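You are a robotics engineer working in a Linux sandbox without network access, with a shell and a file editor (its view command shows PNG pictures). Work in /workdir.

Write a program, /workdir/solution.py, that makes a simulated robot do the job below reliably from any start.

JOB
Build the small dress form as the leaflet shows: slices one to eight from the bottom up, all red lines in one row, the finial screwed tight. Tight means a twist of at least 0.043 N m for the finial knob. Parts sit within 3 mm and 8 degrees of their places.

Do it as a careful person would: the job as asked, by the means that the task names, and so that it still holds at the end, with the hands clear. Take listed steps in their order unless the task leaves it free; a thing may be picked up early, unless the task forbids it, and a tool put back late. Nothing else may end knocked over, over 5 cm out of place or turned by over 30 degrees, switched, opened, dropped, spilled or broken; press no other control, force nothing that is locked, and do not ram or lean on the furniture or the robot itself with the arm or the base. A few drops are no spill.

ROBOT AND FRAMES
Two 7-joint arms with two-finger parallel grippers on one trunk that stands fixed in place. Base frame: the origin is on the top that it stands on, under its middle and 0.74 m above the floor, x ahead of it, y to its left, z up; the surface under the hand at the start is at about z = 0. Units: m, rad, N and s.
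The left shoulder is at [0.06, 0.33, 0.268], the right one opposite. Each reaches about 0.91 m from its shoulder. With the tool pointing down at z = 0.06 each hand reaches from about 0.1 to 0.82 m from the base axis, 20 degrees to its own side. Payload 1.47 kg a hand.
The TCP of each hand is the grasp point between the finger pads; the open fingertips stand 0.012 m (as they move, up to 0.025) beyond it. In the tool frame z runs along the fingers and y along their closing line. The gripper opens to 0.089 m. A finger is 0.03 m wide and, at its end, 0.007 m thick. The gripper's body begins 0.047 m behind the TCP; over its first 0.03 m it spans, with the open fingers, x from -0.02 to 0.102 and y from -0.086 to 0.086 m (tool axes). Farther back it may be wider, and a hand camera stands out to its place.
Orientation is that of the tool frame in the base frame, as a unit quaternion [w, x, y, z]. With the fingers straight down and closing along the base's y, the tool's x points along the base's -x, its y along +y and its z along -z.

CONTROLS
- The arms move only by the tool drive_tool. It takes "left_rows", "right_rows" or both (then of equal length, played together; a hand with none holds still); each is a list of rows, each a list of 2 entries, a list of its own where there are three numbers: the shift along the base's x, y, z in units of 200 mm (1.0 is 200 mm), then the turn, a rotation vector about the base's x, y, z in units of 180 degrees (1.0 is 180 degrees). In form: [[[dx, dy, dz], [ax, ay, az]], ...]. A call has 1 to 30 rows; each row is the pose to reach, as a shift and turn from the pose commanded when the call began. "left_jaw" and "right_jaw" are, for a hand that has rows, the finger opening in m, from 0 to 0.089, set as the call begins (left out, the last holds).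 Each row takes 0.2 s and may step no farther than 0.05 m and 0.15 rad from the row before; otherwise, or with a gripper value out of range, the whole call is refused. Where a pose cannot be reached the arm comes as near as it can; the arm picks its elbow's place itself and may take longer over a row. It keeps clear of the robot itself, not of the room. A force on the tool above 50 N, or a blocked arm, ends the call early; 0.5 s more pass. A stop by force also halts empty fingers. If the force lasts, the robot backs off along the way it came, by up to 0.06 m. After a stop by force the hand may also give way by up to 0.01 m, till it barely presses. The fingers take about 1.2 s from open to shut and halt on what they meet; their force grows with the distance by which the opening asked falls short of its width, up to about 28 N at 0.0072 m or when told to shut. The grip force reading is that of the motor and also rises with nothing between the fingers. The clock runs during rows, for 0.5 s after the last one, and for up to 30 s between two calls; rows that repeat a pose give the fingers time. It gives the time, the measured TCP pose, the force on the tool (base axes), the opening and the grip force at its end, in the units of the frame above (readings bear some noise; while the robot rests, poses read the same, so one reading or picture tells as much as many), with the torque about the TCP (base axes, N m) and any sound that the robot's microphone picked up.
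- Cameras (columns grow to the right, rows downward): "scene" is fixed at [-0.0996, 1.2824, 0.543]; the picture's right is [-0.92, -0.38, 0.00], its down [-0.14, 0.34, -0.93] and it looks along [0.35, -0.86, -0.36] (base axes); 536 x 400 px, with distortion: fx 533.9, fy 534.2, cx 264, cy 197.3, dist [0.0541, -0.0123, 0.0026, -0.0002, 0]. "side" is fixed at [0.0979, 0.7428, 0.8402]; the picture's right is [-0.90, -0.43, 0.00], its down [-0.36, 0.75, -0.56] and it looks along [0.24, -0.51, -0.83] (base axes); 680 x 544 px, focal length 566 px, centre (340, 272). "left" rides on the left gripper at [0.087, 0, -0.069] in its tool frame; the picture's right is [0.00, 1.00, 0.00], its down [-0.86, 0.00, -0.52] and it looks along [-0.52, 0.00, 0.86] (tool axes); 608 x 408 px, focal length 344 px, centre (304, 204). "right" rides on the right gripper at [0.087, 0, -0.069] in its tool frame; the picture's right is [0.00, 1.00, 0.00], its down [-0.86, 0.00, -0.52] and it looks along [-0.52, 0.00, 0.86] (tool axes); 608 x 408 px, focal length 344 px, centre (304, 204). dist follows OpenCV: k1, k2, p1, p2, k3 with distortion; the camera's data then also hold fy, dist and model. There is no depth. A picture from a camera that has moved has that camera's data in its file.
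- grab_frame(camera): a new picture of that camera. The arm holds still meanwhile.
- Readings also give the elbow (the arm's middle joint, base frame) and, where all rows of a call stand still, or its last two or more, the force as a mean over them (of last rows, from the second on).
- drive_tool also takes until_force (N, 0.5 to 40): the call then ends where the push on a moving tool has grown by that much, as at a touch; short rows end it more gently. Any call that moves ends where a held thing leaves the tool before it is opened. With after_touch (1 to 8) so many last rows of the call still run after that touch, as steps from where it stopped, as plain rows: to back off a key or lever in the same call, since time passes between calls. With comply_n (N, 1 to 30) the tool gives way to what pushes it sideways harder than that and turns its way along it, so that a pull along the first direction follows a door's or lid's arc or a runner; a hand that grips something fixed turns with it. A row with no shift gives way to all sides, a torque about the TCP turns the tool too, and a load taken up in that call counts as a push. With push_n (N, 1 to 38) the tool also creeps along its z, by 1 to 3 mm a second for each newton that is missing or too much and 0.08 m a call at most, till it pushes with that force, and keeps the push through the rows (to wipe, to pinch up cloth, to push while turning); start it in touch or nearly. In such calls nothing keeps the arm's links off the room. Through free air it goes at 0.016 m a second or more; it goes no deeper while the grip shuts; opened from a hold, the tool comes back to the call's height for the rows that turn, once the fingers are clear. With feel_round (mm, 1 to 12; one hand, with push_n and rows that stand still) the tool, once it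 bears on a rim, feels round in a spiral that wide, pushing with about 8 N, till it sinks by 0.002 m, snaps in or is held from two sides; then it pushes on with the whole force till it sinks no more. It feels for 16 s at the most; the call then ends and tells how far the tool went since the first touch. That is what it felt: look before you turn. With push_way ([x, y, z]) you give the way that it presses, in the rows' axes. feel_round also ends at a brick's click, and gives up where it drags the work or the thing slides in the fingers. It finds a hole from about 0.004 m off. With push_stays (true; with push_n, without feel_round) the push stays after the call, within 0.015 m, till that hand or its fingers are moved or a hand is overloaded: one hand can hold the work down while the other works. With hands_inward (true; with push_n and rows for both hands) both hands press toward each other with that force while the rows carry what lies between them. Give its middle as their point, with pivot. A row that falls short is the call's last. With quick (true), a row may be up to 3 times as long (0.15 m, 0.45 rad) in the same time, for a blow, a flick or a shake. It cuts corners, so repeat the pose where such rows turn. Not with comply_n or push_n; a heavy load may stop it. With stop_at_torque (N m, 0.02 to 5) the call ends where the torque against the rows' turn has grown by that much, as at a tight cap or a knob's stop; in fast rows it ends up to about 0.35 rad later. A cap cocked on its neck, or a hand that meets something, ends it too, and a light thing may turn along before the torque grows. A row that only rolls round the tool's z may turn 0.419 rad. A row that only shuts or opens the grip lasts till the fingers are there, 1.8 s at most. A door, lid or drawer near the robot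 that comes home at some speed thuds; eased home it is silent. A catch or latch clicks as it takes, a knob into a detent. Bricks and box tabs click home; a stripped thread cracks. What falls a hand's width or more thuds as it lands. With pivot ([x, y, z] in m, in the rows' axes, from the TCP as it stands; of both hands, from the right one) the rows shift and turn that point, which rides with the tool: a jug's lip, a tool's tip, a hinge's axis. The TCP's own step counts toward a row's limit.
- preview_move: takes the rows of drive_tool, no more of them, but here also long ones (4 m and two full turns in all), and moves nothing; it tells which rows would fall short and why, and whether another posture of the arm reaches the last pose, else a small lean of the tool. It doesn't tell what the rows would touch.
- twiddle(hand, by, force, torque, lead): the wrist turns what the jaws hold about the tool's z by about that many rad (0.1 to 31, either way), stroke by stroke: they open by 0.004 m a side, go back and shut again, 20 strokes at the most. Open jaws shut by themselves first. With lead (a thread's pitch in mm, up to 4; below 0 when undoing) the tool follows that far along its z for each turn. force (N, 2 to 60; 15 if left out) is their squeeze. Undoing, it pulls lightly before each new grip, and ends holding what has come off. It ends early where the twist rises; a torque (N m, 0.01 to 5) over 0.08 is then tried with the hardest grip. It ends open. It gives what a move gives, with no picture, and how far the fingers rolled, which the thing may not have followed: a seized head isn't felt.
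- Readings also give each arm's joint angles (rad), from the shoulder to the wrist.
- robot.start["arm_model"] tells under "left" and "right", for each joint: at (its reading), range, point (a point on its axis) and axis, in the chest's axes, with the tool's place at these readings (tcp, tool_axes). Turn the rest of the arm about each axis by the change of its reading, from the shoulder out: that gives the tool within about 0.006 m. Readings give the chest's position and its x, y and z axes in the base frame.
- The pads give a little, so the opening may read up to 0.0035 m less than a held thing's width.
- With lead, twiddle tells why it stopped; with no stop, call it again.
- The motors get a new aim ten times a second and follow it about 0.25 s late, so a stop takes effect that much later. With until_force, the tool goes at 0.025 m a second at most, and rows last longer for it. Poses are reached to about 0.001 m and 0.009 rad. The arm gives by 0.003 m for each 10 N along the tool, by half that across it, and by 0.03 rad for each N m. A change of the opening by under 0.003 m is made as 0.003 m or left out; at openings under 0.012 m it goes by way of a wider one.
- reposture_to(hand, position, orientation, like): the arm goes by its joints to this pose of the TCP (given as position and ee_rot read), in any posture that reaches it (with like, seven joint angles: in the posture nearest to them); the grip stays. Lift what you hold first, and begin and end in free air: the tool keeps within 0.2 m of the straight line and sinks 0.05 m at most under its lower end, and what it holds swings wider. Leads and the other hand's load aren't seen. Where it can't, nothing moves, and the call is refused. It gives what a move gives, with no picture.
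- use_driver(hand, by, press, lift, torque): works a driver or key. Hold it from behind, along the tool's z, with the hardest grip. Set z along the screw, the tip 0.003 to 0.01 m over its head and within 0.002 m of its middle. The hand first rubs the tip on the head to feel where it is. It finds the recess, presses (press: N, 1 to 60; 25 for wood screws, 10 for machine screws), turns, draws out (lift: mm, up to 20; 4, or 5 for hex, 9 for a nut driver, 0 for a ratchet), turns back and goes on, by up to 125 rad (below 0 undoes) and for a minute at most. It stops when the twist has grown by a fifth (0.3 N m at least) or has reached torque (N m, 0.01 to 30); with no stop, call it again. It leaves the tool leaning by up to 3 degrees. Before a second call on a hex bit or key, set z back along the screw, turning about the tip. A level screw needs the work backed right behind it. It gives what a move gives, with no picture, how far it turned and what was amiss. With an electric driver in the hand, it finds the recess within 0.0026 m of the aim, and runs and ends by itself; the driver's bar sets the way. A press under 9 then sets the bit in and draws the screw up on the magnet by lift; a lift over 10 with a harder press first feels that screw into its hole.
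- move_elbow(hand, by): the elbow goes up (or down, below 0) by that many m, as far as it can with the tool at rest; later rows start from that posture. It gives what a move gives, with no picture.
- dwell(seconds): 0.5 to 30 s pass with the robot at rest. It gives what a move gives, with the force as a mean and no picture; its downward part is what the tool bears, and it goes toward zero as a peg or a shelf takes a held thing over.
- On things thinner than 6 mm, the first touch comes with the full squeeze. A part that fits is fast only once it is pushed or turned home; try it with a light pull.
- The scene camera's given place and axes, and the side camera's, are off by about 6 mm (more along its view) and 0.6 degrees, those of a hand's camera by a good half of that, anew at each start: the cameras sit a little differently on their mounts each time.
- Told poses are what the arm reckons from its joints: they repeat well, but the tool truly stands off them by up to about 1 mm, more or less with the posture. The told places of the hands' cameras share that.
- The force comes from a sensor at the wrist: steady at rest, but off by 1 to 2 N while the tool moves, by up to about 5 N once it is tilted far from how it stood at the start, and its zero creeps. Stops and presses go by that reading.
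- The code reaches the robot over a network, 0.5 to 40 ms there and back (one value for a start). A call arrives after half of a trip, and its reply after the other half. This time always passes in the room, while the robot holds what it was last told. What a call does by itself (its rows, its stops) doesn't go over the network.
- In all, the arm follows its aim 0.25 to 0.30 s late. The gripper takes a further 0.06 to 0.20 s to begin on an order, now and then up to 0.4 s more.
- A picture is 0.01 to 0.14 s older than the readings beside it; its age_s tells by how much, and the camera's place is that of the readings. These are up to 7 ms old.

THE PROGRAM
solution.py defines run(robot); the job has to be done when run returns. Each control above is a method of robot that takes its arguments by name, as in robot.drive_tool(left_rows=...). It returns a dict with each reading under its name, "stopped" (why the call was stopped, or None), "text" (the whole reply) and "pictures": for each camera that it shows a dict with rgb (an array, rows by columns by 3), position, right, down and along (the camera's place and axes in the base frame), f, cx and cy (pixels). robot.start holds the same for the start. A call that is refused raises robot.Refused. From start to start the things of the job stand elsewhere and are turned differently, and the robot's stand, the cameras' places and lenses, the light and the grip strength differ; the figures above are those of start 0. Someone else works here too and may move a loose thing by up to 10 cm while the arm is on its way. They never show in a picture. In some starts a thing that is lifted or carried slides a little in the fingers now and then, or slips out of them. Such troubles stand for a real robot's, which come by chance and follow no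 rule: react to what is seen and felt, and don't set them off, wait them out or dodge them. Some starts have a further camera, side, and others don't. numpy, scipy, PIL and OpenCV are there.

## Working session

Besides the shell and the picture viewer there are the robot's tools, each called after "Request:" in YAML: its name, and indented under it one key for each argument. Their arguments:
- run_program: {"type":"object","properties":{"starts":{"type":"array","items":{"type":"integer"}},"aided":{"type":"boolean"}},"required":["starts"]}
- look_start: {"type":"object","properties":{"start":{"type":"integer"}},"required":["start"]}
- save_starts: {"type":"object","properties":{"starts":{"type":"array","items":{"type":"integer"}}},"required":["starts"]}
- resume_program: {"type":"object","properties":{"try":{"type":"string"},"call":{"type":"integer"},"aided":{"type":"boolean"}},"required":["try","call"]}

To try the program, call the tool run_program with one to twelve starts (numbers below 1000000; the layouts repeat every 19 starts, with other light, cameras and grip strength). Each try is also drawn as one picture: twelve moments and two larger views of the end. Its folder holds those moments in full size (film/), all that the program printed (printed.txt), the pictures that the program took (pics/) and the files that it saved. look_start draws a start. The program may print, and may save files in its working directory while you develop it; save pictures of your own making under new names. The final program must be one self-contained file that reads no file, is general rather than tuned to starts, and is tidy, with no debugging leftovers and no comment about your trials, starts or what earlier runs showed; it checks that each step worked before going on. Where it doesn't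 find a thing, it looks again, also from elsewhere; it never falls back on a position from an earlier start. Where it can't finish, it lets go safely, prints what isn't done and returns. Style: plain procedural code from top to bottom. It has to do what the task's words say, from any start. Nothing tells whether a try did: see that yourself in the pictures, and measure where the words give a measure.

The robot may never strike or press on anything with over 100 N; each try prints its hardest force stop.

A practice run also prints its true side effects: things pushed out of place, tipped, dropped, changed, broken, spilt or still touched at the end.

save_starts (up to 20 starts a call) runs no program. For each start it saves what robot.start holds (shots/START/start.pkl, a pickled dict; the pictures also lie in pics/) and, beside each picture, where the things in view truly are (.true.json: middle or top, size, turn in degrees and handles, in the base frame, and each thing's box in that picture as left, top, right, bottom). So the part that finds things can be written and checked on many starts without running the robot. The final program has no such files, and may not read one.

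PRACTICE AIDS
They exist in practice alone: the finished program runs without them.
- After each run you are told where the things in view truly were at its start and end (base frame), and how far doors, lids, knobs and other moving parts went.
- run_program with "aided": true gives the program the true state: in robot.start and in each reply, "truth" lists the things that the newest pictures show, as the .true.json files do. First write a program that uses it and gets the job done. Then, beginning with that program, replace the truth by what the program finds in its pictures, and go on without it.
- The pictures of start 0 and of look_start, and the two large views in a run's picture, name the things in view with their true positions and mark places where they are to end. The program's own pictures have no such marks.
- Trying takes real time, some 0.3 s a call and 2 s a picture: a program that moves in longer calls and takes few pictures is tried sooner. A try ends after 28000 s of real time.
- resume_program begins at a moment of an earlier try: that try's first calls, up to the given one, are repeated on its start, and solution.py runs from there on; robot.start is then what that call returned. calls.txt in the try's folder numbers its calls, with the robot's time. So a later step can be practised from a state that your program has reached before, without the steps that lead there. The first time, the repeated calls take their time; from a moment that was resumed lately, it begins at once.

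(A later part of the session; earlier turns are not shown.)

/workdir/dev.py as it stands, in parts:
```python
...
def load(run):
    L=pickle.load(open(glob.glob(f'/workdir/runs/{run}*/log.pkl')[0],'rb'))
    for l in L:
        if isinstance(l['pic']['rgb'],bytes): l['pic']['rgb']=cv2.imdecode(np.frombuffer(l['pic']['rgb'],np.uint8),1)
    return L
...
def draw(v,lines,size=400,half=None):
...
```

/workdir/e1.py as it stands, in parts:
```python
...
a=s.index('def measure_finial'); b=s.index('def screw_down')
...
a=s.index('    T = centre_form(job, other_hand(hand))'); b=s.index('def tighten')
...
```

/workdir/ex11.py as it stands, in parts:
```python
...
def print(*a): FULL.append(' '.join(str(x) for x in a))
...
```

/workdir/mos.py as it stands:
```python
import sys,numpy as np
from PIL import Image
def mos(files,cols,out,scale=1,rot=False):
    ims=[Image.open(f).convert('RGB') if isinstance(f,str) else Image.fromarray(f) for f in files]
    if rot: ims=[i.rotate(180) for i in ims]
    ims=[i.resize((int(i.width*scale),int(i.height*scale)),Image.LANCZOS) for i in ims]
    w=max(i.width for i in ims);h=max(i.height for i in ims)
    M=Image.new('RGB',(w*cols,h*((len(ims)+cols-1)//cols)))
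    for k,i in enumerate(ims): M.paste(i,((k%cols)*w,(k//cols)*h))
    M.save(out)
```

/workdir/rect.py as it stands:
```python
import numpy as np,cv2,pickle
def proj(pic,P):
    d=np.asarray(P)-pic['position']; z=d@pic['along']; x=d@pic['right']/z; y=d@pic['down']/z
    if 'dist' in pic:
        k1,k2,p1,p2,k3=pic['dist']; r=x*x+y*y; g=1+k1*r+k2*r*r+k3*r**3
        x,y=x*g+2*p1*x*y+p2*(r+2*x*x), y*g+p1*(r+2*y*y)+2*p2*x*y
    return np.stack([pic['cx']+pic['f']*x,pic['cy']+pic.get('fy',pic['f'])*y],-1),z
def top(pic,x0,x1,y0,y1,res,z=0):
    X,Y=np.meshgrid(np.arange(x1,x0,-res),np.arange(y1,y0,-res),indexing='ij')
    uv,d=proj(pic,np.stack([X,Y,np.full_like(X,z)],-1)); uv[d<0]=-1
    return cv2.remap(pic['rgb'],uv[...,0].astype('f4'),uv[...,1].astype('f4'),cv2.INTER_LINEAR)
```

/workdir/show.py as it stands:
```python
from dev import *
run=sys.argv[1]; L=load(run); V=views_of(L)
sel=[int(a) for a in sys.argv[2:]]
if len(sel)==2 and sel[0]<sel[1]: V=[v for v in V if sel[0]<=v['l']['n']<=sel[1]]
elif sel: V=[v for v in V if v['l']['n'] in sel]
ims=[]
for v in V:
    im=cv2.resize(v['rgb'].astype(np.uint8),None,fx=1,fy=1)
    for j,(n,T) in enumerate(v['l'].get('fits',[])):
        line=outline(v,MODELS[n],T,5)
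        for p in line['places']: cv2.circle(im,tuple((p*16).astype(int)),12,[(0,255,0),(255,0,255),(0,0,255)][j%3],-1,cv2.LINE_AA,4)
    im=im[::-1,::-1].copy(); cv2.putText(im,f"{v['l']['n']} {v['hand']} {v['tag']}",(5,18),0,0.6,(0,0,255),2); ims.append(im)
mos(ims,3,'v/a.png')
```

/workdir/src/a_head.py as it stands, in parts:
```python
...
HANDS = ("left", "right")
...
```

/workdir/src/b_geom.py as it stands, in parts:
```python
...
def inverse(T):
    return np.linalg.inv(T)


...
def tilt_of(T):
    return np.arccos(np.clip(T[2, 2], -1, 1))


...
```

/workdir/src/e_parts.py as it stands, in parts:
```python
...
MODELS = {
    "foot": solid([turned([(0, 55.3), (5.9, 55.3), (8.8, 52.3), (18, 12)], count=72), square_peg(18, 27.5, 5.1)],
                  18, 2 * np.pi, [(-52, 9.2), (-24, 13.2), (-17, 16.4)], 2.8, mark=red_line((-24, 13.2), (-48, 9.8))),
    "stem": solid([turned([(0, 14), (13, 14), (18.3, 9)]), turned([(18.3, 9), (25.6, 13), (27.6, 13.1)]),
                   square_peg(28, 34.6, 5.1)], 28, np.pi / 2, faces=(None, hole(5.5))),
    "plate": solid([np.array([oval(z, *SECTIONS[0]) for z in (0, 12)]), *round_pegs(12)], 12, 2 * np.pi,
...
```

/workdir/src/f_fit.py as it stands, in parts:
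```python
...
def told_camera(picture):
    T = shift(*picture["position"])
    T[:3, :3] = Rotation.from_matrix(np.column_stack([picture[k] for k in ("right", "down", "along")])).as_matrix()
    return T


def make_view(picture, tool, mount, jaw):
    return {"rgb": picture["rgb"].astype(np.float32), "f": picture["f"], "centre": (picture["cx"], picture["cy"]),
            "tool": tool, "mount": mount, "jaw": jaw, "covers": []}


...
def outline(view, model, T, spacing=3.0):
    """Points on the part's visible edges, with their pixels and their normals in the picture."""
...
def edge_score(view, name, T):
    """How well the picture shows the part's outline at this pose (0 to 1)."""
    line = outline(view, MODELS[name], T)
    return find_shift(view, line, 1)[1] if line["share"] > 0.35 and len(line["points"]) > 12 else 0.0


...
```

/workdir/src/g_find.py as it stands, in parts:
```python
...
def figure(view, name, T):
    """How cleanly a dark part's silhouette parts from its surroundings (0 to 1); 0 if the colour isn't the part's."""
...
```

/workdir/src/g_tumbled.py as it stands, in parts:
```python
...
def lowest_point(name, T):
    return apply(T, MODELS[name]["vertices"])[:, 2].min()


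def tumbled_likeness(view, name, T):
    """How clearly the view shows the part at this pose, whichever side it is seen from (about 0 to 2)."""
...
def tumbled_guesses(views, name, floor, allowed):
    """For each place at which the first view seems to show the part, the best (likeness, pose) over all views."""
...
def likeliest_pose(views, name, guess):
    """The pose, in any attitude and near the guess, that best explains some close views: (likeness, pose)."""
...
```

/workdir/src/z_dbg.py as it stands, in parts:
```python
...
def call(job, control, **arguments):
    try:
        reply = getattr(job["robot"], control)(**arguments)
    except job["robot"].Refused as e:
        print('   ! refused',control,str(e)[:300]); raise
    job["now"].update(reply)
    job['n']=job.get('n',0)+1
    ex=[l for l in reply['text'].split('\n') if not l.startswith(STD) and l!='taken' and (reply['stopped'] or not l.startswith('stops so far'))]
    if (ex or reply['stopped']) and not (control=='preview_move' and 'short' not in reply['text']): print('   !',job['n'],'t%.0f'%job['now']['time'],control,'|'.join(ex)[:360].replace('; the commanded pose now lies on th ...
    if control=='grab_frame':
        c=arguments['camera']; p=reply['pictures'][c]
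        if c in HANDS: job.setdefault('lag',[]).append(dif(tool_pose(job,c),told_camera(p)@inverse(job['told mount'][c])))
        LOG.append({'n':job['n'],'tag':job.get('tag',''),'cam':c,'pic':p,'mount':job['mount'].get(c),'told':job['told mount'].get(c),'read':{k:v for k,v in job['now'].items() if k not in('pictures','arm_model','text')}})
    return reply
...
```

View /workdir/v/a.png

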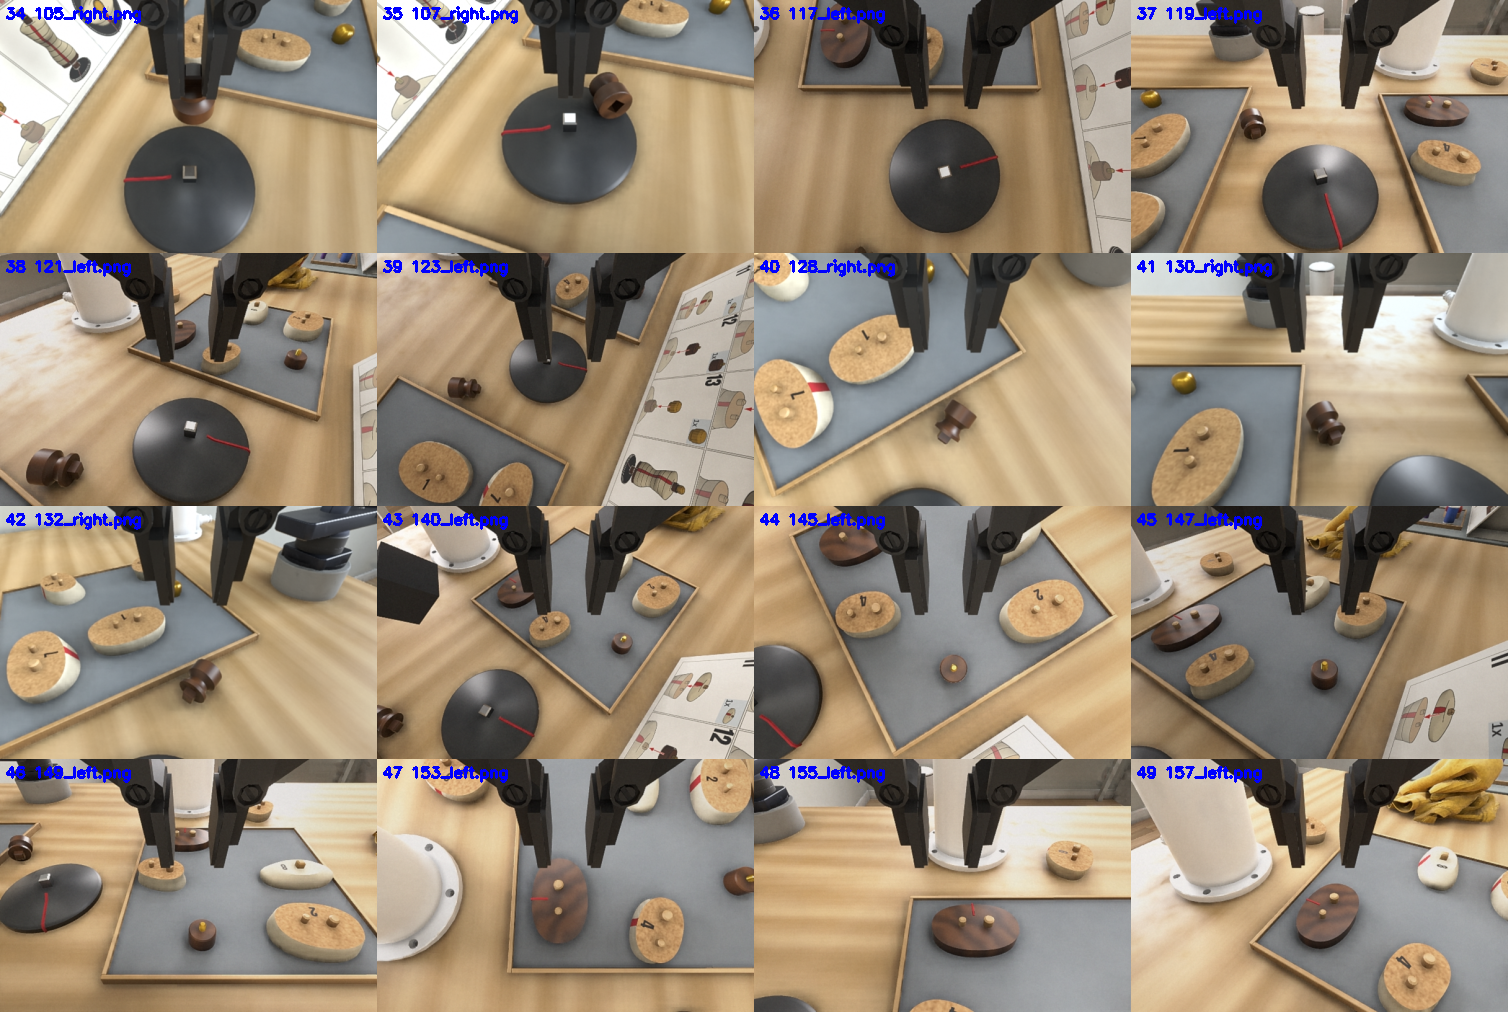

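Request:
run_program:
  starts: [169,164,173,174]

```text
start 169: the program ran to its end; ended at 795 s after 515 calls; force stops 0; side effects: none; picture: runs/049_start169/film.png
truly, at the start (base frame, m): dress form foot middle [0.333, 0.169, 0.015], turned 106.0 degrees; turned stem middle [0.201, -0.003, 0.024], turned -89.0 degrees; oval plate middle [0.222, 0.323, 0.016], turned -90.0 degrees; thigh slice middle [0.284, -0.01, 0.019], turned 2.0 degrees; hip slice middle [0.395, 0.447, 0.019], turned -97.0 degrees; high hip slice middle [0.339, -0.15, 0.019], turned 104.0 degrees; waist slice middle [0.31, 0.295, 0.019], turned -108.0 degrees; midriff slice middle [0.208, -0.149, 0.019], turned 59.0 degrees; bust slice middle [0.106, 0.464, 0.013], turned -31.0 degrees; chest slice middle [0.368, -0.002, 0.019], turned -87.0 degrees; shoulder slice middle [0.307, 0.463, 0.019], turned -87.0 degrees; neck block middle [0.399, 0.341, 0.018], turned 7.0 degrees; finial knob middle [0.2, -0.066, 0.017], turned 149.0 degrees; stem tray middle [0.288, -0.065, 0.005], turned -89.0 degrees; slice tray middle [0.307, 0.385, 0.005], turned -90.0 degrees; dress form leaflet middle [0.566, 0.169, 0.133], turned -90.0 degrees
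truly, at the end (base frame, m): dress form foot middle [0.333, 0.169, 0.015], turned 106.0 degrees; turned stem middle [0.333, 0.169, 0.036], turned -74.0 degrees; oval plate middle [0.332, 0.168, 0.056], turned 105.0 degrees; thigh slice middle [0.331, 0.169, 0.071], turned 105.0 degrees; hip slice middle [0.331, 0.169, 0.089], turned 106.0 degrees; high hip slice middle [0.332, 0.169, 0.107], turned 106.0 degrees; waist slice middle [0.334, 0.169, 0.125], turned 106.0 degrees; midriff slice middle [0.336, 0.17, 0.142], turned 106.0 degrees; bust slice middle [0.338, 0.171, 0.16], turned 106.0 degrees; chest slice middle [0.338, 0.17, 0.178], turned 107.0 degrees; shoulder slice middle [0.456, 0.129, 0.015], turned 98.0 degrees; neck block middle [0.399, 0.341, 0.018], turned 7.0 degrees; finial knob middle [0.2, -0.066, 0.017], turned 149.0 degrees; yellow t-shirt middle [0.291, 0.707, 0.032], its own corners (two of the hem, then the upper outer ends) [[0.287, 0.786, 0.001], [0.295, 0.714, 0.001], [0.193, 0.658, 0.001], [0.368, 0.762, 0.001]], the middle of its top edge [0.268, 0.623, 0.005], 20% lying open; stem tray middle [0.288, -0.065, 0.005], turned -89.0 degrees; slice tray middle [0.307, 0.385, 0.005], turned -90.0 degrees
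#315 t396 set_on left slice 8 -> False
#513 t787 find_part slice 8 -> False
#513 t787 add_part slice 8 -> False
Not done: these parts are not on the form: slice 8, neck block, finial t794 calls 515 cpu 171 lower 11 left tool 1 travel fails 36 leant 0 staged 2

start 164: the program ran to its end; ended at 705 s after 392 calls; force stops 0; side effects: none; picture: runs/049_start164/film.png
truly, at the start (base frame, m): dress form foot middle [0.351, 0.104, 0.015], turned -163.0 degrees; turned stem middle [0.138, -0.04, 0.018], turned -145.0 degrees; oval plate middle [0.272, 0.273, 0.016], turned -90.0 degrees; thigh slice middle [0.282, -0.101, 0.019], turned -74.0 degrees; hip slice middle [0.445, 0.397, 0.019], turned -97.0 degrees; high hip slice middle [0.444, -0.177, 0.019], turned -81.0 degrees; waist slice middle [0.361, 0.249, 0.019], turned -25.0 degrees; midriff slice middle [0.354, -0.209, 0.019], turned -152.0 degrees; bust slice middle [0.266, 0.398, 0.019], turned -99.0 degrees; chest slice middle [0.438, -0.053, 0.019], turned -88.0 degrees; shoulder slice middle [0.356, 0.397, 0.019], turned -82.0 degrees; neck block middle [0.442, 0.307, 0.018], turned -44.0 degrees; finial knob middle [0.436, -0.264, 0.011], turned 54.0 degrees; dress form leaflet middle [0.616, 0.085, 0.133], turned -87.0 degrees; slice tray middle [0.357, 0.335, 0.005], turned -90.0 degrees; stem tray middle [0.357, -0.115, 0.005], turned -90.0 degrees
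truly, at the end (base frame, m): dress form foot middle [0.351, 0.104, 0.015], turned -163.0 degrees; turned stem middle [0.351, 0.104, 0.036], turned -161.0 degrees; oval plate middle [0.351, 0.103, 0.056], turned -161.0 degrees; thigh slice middle [0.352, 0.102, 0.071], turned -161.0 degrees; hip slice middle [0.352, 0.103, 0.089], turned -161.0 degrees; high hip slice middle [0.351, 0.104, 0.107], turned -161.0 degrees; waist slice middle [0.35, 0.106, 0.124], turned -161.0 degrees; midriff slice middle [0.35, 0.108, 0.142], turned -160.0 degrees; bust slice middle [0.349, 0.11, 0.16], turned -160.0 degrees; chest slice middle [0.349, 0.109, 0.178], turned -161.0 degrees; shoulder slice middle [0.351, 0.106, 0.196], turned -163.0 degrees; neck block middle [0.351, 0.105, 0.213], turned -72.0 degrees; finial knob middle [0.351, 0.105, 0.228], turned 72.0 degrees; yellow t-shirt middle [0.341, 0.657, 0.032], its own corners (two of the hem, then the upper outer ends) [[0.337, 0.736, 0.001], [0.345, 0.664, 0.001], [0.243, 0.608, 0.001], [0.418, 0.712, 0.001]], the middle of its top edge [0.318, 0.573, 0.005], 20% lying open; slice tray middle [0.357, 0.335, 0.005], turned -90.0 degrees; stem tray middle [0.357, -0.115, 0.005], turned -90.0 degrees
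The dress form is built and its finial is tight. t705 calls 392 cpu 17 lower 15 left tool 0 travel fails 0 leant 0 staged 0

start 173: the program ran to its end; ended at 709 s after 420 calls; force stops 0; side effects: none; picture: runs/049_start173/film.png
truly, at the start (base frame, m): dress form foot middle [0.378, 0.206, 0.015], turned 119.0 degrees; turned stem middle [0.162, 0.05, 0.018], turned 171.0 degrees; oval plate middle [0.272, 0.373, 0.016], turned -90.0 degrees; thigh slice middle [0.359, 0.047, 0.019], turned -86.0 degrees; hip slice middle [0.445, 0.497, 0.019], turned -97.0 degrees; high hip slice middle [0.384, -0.078, 0.019], turned 143.0 degrees; waist slice middle [0.356, 0.373, 0.019], turned -93.0 degrees; midriff slice middle [0.275, -0.002, 0.019], turned 127.0 degrees; bust slice middle [0.153, 0.46, 0.013], turned 119.0 degrees; chest slice middle [0.438, 0.047, 0.019], turned -88.0 degrees; shoulder slice middle [0.346, 0.508, 0.019], turned 95.0 degrees; neck block middle [0.458, 0.398, 0.018], turned -50.0 degrees; finial knob middle [0.311, -0.129, 0.017], turned 114.0 degrees; slice tray middle [0.357, 0.435, 0.005], turned -90.0 degrees; dress form leaflet middle [0.622, 0.242, 0.133], turned -90.0 degrees; stem tray middle [0.357, -0.015, 0.005], turned -90.0 degrees
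truly, at the end (base frame, m): dress form foot middle [0.378, 0.206, 0.015], turned 119.0 degrees; turned stem middle [0.378, 0.206, 0.036], turned 120.0 degrees; oval plate middle [0.377, 0.206, 0.056], turned 120.0 degrees; thigh slice middle [0.376, 0.205, 0.071], turned 120.0 degrees; hip slice middle [0.376, 0.205, 0.089], turned 120.0 degrees; high hip slice middle [0.376, 0.206, 0.107], turned 120.0 degrees; waist slice middle [0.378, 0.206, 0.124], turned 119.0 degrees; midriff slice middle [0.38, 0.207, 0.142], turned 119.0 degrees; bust slice middle [0.382, 0.208, 0.16], turned 119.0 degrees; chest slice middle [0.382, 0.208, 0.178], turned 119.0 degrees; shoulder slice middle [0.379, 0.206, 0.196], turned 118.0 degrees; neck block middle [0.378, 0.206, 0.213], turned -151.0 degrees; finial knob middle [0.378, 0.206, 0.228], turned 177.0 degrees; yellow t-shirt middle [0.341, 0.757, 0.032], its own corners (two of the hem, then the upper outer ends) [[0.337, 0.836, 0.001], [0.345, 0.764, 0.001], [0.243, 0.708, 0.001], [0.418, 0.812, 0.001]], the middle of its top edge [0.318, 0.673, 0.005], 20% lying open; slice tray middle [0.357, 0.435, 0.005], turned -90.0 degrees; stem tray middle [0.357, -0.015, 0.005], turned -90.0 degrees
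The dress form is built and its finial is tight. t709 calls 420 cpu 17 lower 22 left tool 0 travel fails 0 leant 0 staged 1

start 174: the program ran to its end; ended at 803 s after 475 calls; force stops 0; side effects: none; picture: runs/049_start174/film.png
truly, at the start (base frame, m): dress form foot middle [0.245, 0.164, 0.015], turned 15.0 degrees; turned stem middle [0.095, 0.008, 0.018], turned -89.0 degrees; oval plate middle [0.222, 0.323, 0.016], turned -90.0 degrees; thigh slice middle [0.25, -0.014, 0.019], turned 83.0 degrees; hip slice middle [0.395, 0.447, 0.019], turned -97.0 degrees; high hip slice middle [0.397, -0.145, 0.019], turned -87.0 degrees; waist slice middle [0.306, 0.323, 0.019], turned -93.0 degrees; midriff slice middle [0.32, -0.111, 0.019], turned 83.0 degrees; bust slice middle [0.101, 0.454, 0.013], turned 160.0 degrees; chest slice middle [0.404, -0.021, 0.019], turned -94.0 degrees; shoulder slice middle [0.306, 0.447, 0.019], turned -82.0 degrees; neck block middle [0.417, 0.311, 0.018], turned -157.0 degrees; finial knob middle [0.257, -0.106, 0.017], turned 176.0 degrees; stem tray middle [0.316, -0.074, 0.005], turned -96.0 degrees; slice tray middle [0.307, 0.385, 0.005], turned -90.0 degrees; dress form leaflet middle [0.578, 0.165, 0.133], turned -90.0 degrees
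truly, at the end (base frame, m): dress form foot middle [0.245, 0.164, 0.015], turned 15.0 degrees; turned stem middle [0.245, 0.164, 0.036], turned -76.0 degrees; oval plate middle [0.245, 0.165, 0.056], turned 15.0 degrees; thigh slice middle [0.245, 0.166, 0.071], turned 16.0 degrees; hip slice middle [0.245, 0.165, 0.089], turned 16.0 degrees; high hip slice middle [0.245, 0.164, 0.107], turned 16.0 degrees; waist slice middle [0.245, 0.163, 0.124], turned 17.0 degrees; midriff slice middle [0.246, 0.16, 0.142], turned 18.0 degrees; bust slice middle [0.247, 0.159, 0.16], turned 19.0 degrees; chest slice middle [0.247, 0.159, 0.178], turned 17.0 degrees; shoulder slice middle [0.246, 0.163, 0.196], turned 16.0 degrees; neck block middle [0.246, 0.163, 0.213], turned 108.0 degrees; finial knob middle [0.246, 0.163, 0.228], turned 166.0 degrees; yellow t-shirt middle [0.291, 0.707, 0.032], its own corners (two of the hem, then the upper outer ends) [[0.287, 0.786, 0.001], [0.295, 0.714, 0.001], [0.193, 0.658, 0.001], [0.368, 0.762, 0.001]], the middle of its top edge [0.268, 0.623, 0.005], 20% lying open; stem tray middle [0.316, -0.074, 0.005], turned -96.0 degrees; slice tray middle [0.307, 0.385, 0.005], turned -90.0 degrees
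#424 t541 steady left -> False
The dress form is built and its finial is tight. t803 calls 475 cpu 20 lower 22 left tool 0 travel fails 4 leant 9 staged 3
```

```bash
cd /workdir && awk '/#31[0-9] /{f=1} f' runs/049_start169/full.txt | grep -v "park\|travel .* -> True" | cut -c1-200 | uniq -c | head -60; python3 - <<'E'
import pickle
st=pickle.load(open('/workdir/runs/049_start169/st_slice8.pkl','rb')); print(st['room'],st['form'][:3,3])
E
python3 show.py 049_start169 316 350
```

```text
      1 #312 t391 grasp left slice 8 -> [0.000 -0.001 0.044 y-90 t180]
      1    ! 315 t396 reposture_to heard: thud|stopped (left hand): the held thing left the tool; the commanded pose is now the measured one
      1 #315 t396 travel left -> False
      1 #315 t396 set_on left slice 8 -> False
      1 The left hand has lost hold of: slice 8
      1 #324 t404 close_views  -> ()
      1 #324 t404 examine slice 8 -> False
     34 #416 t578 travel right -> False
      1 #423 t609 travel right -> False
      1 #446 t647 close_views  -> ()
      1 #446 t647 examine slice 8 -> False
      1 #513 t787 close_views  -> ()
      1 #513 t787 examine slice 8 -> False
      1 #513 t787 find_part slice 8 -> False
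      1 #513 t787 add_part slice 8 -> False
      1 Not done: these parts are not on the form: slice 8, neck block, finial
{'leaflet': np.float64(0.46335645847697504), 'middle': np.float64(0.168516948155532)} [0.33379918 0.1693091  0.        ]
```

View /workdir/v/a.png

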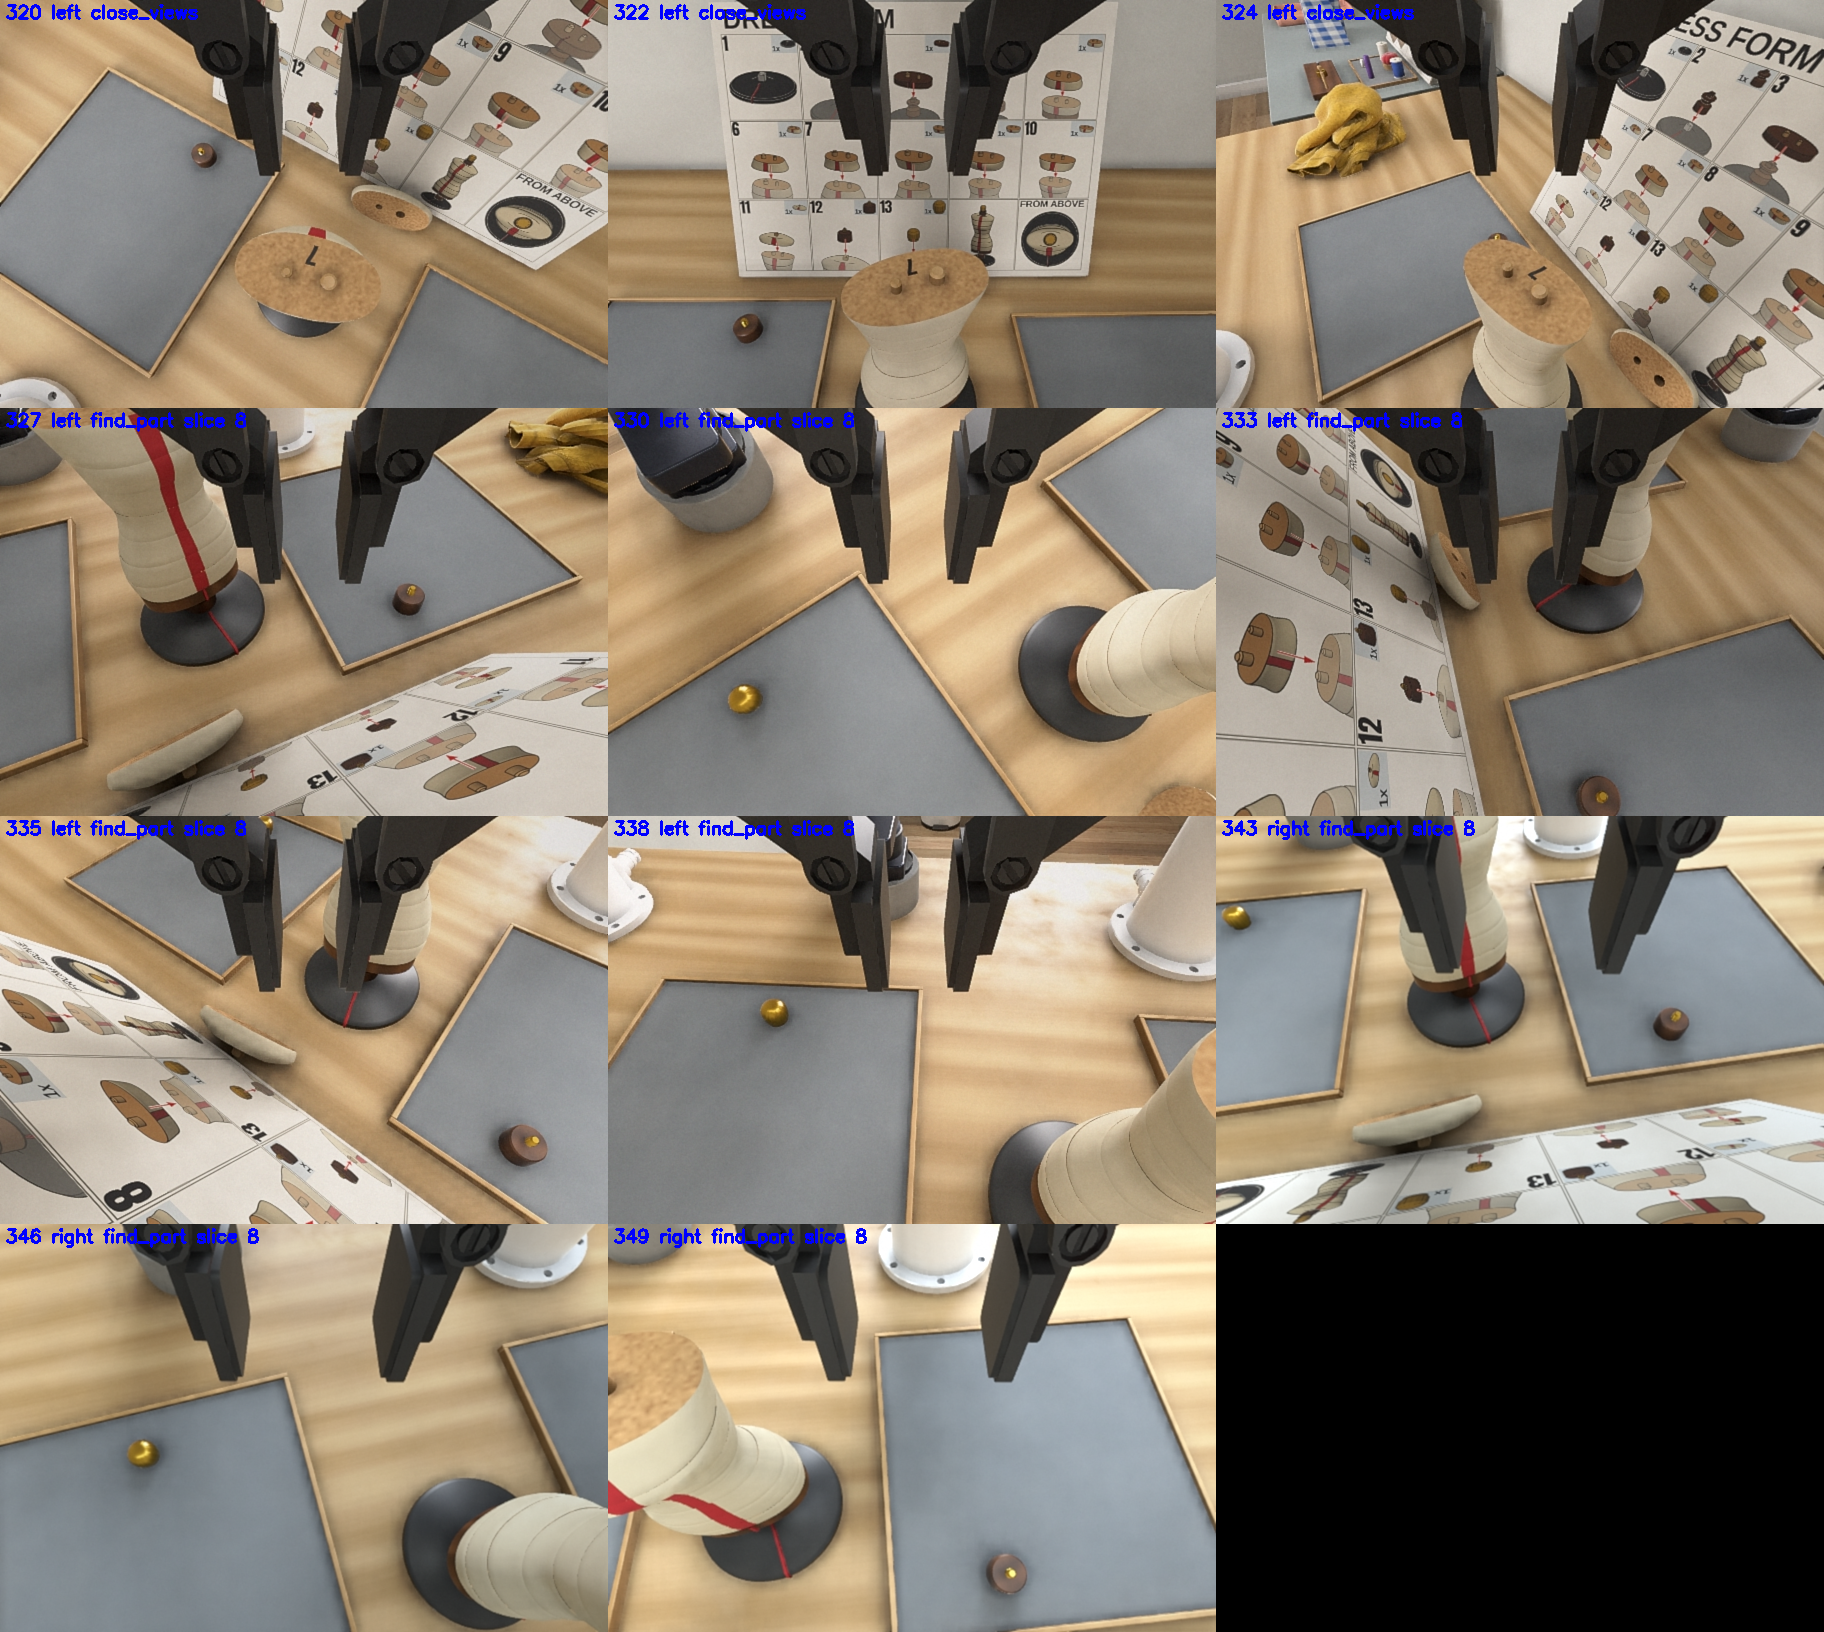

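```bash
cd /workdir && grep -n "leant" runs/049_start174/full.txt | cut -c1-260 | head -4; awk '/plan_steadying/{f=1} f' runs/049_start174/full.txt | grep -v "park\|leant" | cut -c1-170 | head -30; for r in 048_start164 049_start164 048_start173 049_start173; do echo $r; awk '{d=$2-p; p=$2; if($4=="twiddle")t=1; if(t) printf "%s%.1f ", substr($4,1,1), d}' runs/$r/calls.txt; echo; done
```

```text
415:   ! 424 t541 reposture_to the left wrist leant on something, up to 21 N|stops so far: 1|stopped (left hand): the arm was blocked; the commanded pose is now the measured one
423:   ! 432 t551 reposture_to the left wrist leant on something, up to 64 N|hardest press of base, trunk or arm so far: 52 N|stops so far: 2|stopped (left hand): the arm was blocked (hand on something outside); the commanded pose is now the measured one
425:   ! 433 t552 reposture_to the left wrist leant on something, up to 33 N|hardest press of base, trunk or arm so far: 52 N|stops so far: 3|stopped (left hand): the arm was blocked (hand on something outside); the commanded pose is now the measured one
427:   ! 434 t553 reposture_to the left wrist leant on something, up to 53 N|hardest press of base, trunk or arm so far: 52 N|stops so far: 4|stopped (left hand): the arm was blocked (hand on something outside); the commanded pose is now the measured one
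#422 t537 plan_steadying  -> (left,[0.006 -0.005 0.166 y180 t90],0.0547,.)
#424 t541 travel left -> False
#424 t541 steady left -> False
#426 t545 travel left -> True
#428 t547 travel left -> True
#430 t549 travel left -> True
#431 t549 find_form  -> True
#432 t551 travel left -> False
#433 t552 travel left -> False
#434 t553 travel left -> False
#434 t553 plan_steadying  -> (right,[-0.000 -0.006 0.151 y90 t101],0.0730,.)
#436 t559 travel right -> True
#437 t559 measure_torso right -> [0.245 0.163 0.001 y17 t0]
#439 t565 steady right -> True
   ! 441 t569 reposture_to hardest press of base, trunk or arm so far: 52 N
#441 t569 travel left -> True
   finial [0.7 2.1 7.3 0.  0.  0.3]
   ! 443 t572 drive_tool hardest press of base, trunk or arm so far: 52 N
   ! 444 t592 twiddle hardest press of base, trunk or arm so far: 52 N|fingers rolled: 6.283|strokes: 3
   ! 445 t597 drive_tool hardest press of base, trunk or arm so far: 52 N
   ! 446 t617 twiddle hardest press of base, trunk or arm so far: 52 N|fingers rolled: 6.283|strokes: 3
   ! 447 t623 drive_tool left hand out of reach, approached as far as the arm can: row 25 (row 25: joint 2, 7 at its end (1 is at the shoulder); short by 0.002 m and 0.12
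   ! 448 t660 twiddle hardest press of base, trunk or arm so far: 52 N|fingers rolled: 6.283|strokes: 4
   ! 449 t665 drive_tool hardest press of base, trunk or arm so far: 52 N
   ! 450 t685 twiddle hardest press of base, trunk or arm so far: 52 N|fingers rolled: 6.283|strokes: 3
   ! 451 t690 drive_tool left hand out of reach, approached as far as the arm can: row 25 (row 25: joint 2, 7 at its end (1 is at the shoulder); short by 0.002 m and 0.12
   ! 452 t727 twiddle hardest press of base, trunk or arm so far: 52 N|fingers rolled: 6.283|strokes: 4
   ! 453 t733 drive_tool hardest press of base, trunk or arm so far: 52 N
   ! 454 t753 twiddle hardest press of base, trunk or arm so far: 52 N|fingers rolled: 6.283|strokes: 3
   ! 455 t758 drive_tool left hand out of reach, approached as far as the arm can: row 25 (row 25: joint 2, 7 at its end (1 is at the shoulder); short by 0.002 m and 0.12
048_start164
t20.1 d5.7 t37.7 d4.7 t20.2 d5.1 t36.9 d4.8 t19.6 d5.1 t37.1 d4.7 t13.2 d1.3 d0.8 d1.2 d1.3 d1.2 g0.0 d1.7 d1.0 d1.2 g0.0 d1.7 d1.0 d1.1 g0.1 r2.7 d1.0 d1.7 g0.1 r2.4 
049_start164
t20.6 d5.7 t36.7 d4.8 t20.3 d4.9 t36.7 d5.0 t19.8 d5.0 t36.7 d5.5 t13.2 d1.3 d0.8 d1.1 d1.4 d1.2 g0.0 d1.9 d1.0 d1.0 g0.0 r2.7 d1.2 d1.8 g0.0 r2.4 
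048_start173
t19.1 d4.0 t38.3 d2.5 t36.8 d3.9 t19.8 d4.2 t36.7 d3.9 t19.8 d4.0 t22.0 d1.3 d0.8 d1.1 d1.6 d0.9 g0.1 d1.9 d1.0 d0.9 g0.0 d1.8 d1.0 d0.9 g0.0 r2.1 r2.2 r1.1 d1.3 d1.8 g0.0 r2.2 r1.0 
049_start173
t19.9 d5.5 t19.2 d4.8 t37.8 d3.8 t20.4 d5.5 t19.4 d4.8 t38.5 d3.7 t13.4 d1.4 d0.7 d1.2 d1.4 d0.9 g0.0 r2.4 r1.5 d1.1 d1.8 g0.0 r2.2 
```

```bash
cd /workdir && cat > t33.py <<'E'
from dev import *
st=pickle.load(open('runs/049_start169/st_stem.pkl','rb'))
def view_file(f,hand):
    p=json.load(open(f[:-3]+'json')); p['rgb']=cv2.imread(f)[...,::-1]
    return make_view(p,told_camera(p)@inverse(st['told mount'][hand]),st['mount'][hand],0.02)
V=[view_file(f'runs/048_start169/pics/{n}_right.png','right') for n in (128,130,132)]
G=[view_file(f'runs/048_start169/pics/{n}_left.png','left') for n in (119,121,123)]
al=lambda p:np.hypot(p[:,0]-0.254,p[:,1]-0.088)<0.04
ims=[]
for v in G+V:
    g=tumbled_guesses([v],'stem',0.003,al); print([(round(s,2),T[:3,3].round(3),np.degrees(tilt_of(T)).round()) for s,T in g])
    if g: guess=g[0][1]
s,T=likeliest_pose(V,'stem',guess); print(s,T[:3,3],np.degrees(tilt_of(T)),lowest_point('stem',T))
for v in V:
    print(edge_score(v,'stem',T),figure(v,'stem',T),tumbled_likeness(v,'stem',T)); ims.append(draw(v,outline(v,MODELS['stem'],T),400,50))
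mos(ims,3,'v/a.png')
E
OMP_NUM_THREADS=1 python3 t33.py
```

```text
[(np.float64(1.25), array([0.236, 0.08 , 0.013]), np.float64(94.0))]
[(np.float64(0.95), array([0.27 , 0.085, 0.031]), np.float64(152.0)), (np.float64(0.91), array([0.263, 0.091, 0.014]), np.float64(73.0))]
[(np.float64(1.01), array([0.273, 0.088, 0.027]), np.float64(92.0)), (np.float64(0.98), array([0.268, 0.085, 0.03 ]), np.float64(143.0))]
[(np.float64(0.96), array([0.253, 0.08 , 0.032]), np.float64(148.0))]
[(np.float64(0.98), array([0.272, 0.091, 0.022]), np.float64(94.0))]
[(np.float64(1.09), array([0.269, 0.1  , 0.028]), np.float64(99.0))]
0.8953547107718292 [0.24297689 0.08160664 0.02174832] 93.01538969056257 0.0071094447700014475
0.23839863 0.663216177178623 0.901614803625347
0.34413746 0.49256729610285255 0.836704756096215
0.32597998 0.6217645947477801 0.9477445725939257
```

View /workdir/v/a.png

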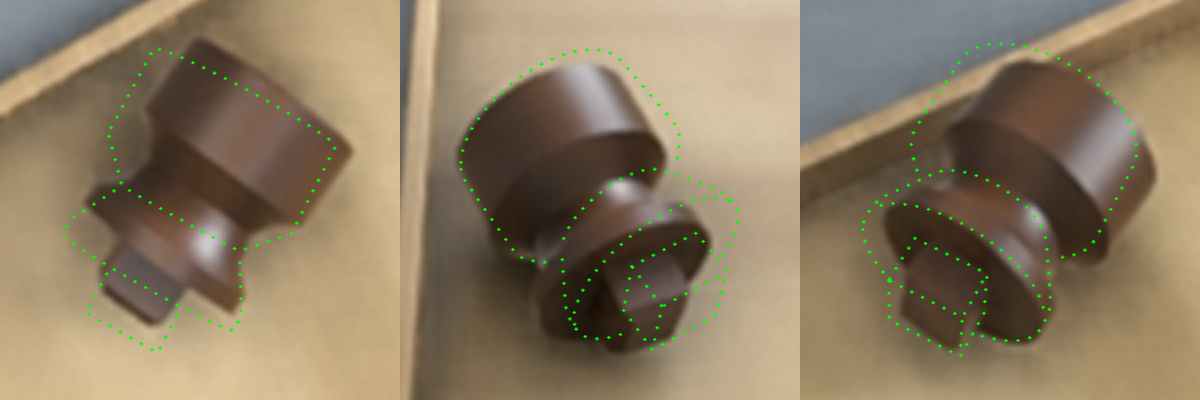

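```bash
cd /workdir && sed -n '408,430p' runs/049_start174/full.txt | cut -c1-330; ls runs/049_start174/film; sed -n '421,436p' runs/049_start174/calls.txt; cat > t34.py <<'E'
from dev import *
np.set_printoptions(suppress=True,linewidth=200,precision=3)
st=pickle.load(open('runs/049_start174/st_finial.pkl','rb')); L=load('049_start174')
print(st['room'],st['form'][:3,3])
for l in L:
    if 415<l['n']<440: print(l['n'],l['cam'],l['tag'],*[(l['read'][h+'_position'],l['read'][h+'_joint angles']) for h in HANDS])
E
python3 t34.py
```

```text
   measure finial [-1.2 -1.5  3.7  0.  -0.   0. ] edge 0.67 truth 
#421 t534 is_seated finial -> True
#421 t534 add_part finial -> True
#421 t534 park left -> True
#422 t537 travel right -> True
#422 t537 park right -> True
#422 t537 plan_steadying  -> (left,[0.006 -0.005 0.166 y180 t90],0.0547,.)
   ! 424 t541 reposture_to the left wrist leant on something, up to 21 N|stops so far: 1|stopped (left hand): the arm was blocked; the commanded pose is now the measured one
#424 t541 travel left -> False
#424 t541 steady left -> False
#424 t541 park right -> True
#426 t545 travel left -> True
#428 t547 travel left -> True
#430 t549 travel left -> True
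#431 t549 find_form  -> True
   ! 432 t551 reposture_to the left wrist leant on something, up to 64 N|hardest press of base, trunk or arm so far: 52 N|stops so far: 2|stopped (left hand): the arm was blocked (hand on something outside); the commanded pose is now the measured one
#432 t551 travel left -> False
   ! 433 t552 reposture_to the left wrist leant on something, up to 33 N|hardest press of base, trunk or arm so far: 52 N|stops so far: 3|stopped (left hand): the arm was blocked (hand on something outside); the commanded pose is now the measured one
#433 t552 travel left -> False
   ! 434 t553 reposture_to the left wrist leant on something, up to 53 N|hardest press of base, trunk or arm so far: 52 N|stops so far: 4|stopped (left hand): the arm was blocked (hand on something outside); the commanded pose is now the measured one
#434 t553 travel left -> False
#434 t553 park left -> False
#434 t553 park right -> True
00_0s.png
01_36s.png
02_60s.png
03_95s.png
04_123s.png
05_174s.png
06_219s.png
07_303s.png
08_378s.png
09_522s.png
10_659s.png
11_803s.png
421 533.9 s grab_frame
422 536.6 s reposture_to
423 538.9 s drive_tool
424 540.8 s reposture_to
425 542.9 s reposture_to
426 545.0 s reposture_to
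427 545.0 s grab_frame
428 547.2 s reposture_to
429 547.2 s grab_frame
430 548.9 s reposture_to
431 548.9 s grab_frame
432 550.9 s reposture_to
433 551.9 s reposture_to
434 552.9 s reposture_to
435 555.9 s drive_tool
436 558.7 s reposture_to
{'leaflet': np.float64(0.566), 'middle': np.float64(0.15938767981367485)} [0.245 0.163 0.   ]
417 right set_on right finial ([0.3601, 0.5792, 0.2799], [-0.658, -0.295, -0.03, 2.194, -0.012, 1.244, -0.681]) ([0.2448, 0.1634, 0.2621], [1.098, 0.183, 0.127, 1.717, -0.028, 1.255, -0.079])
421 right add_part finial ([0.3601, 0.5792, 0.2799], [-0.658, -0.295, -0.03, 2.194, -0.012, 1.244, -0.681]) ([0.2434, 0.1642, 0.3144], [1.169, 0.173, 0.061, 1.581, -0.026, 1.396, -0.077])
427 left find_form  ([0.1742, 0.156, 0.3669], [0.742, -1.011, 0.0, 2.417, 0.206, 1.648, -1.162]) ([0.36, -0.2597, 0.28], [0.225, -0.59, 0.005, 2.423, 0.002, 1.306, 0.229])
429 left find_form  ([0.3351, 0.1688, 0.3674], [0.499, -0.686, 0.005, 2.283, 0.035, 1.361, -0.148]) ([0.3601, -0.2598, 0.28], [0.225, -0.59, 0.005, 2.423, 0.002, 1.306, 0.229])
431 left find_form  ([0.2007, 0.1084, 0.3681], [0.998, -0.77, 0.028, 2.29, -0.021, 1.562, 0.579]) ([0.36, -0.2598, 0.28], [0.225, -0.59, 0.005, 2.423, 0.002, 1.306, 0.229])
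437 right measure_torso right ([0.3903, 0.293, 0.3993], [0.138, -0.637, 0.059, 2.175, -0.126, 1.401, 0.028]) ([0.2696, 0.0767, 0.168], [0.473, 0.086, 0.166, 2.594, 1.798, 1.22, 0.456])
```

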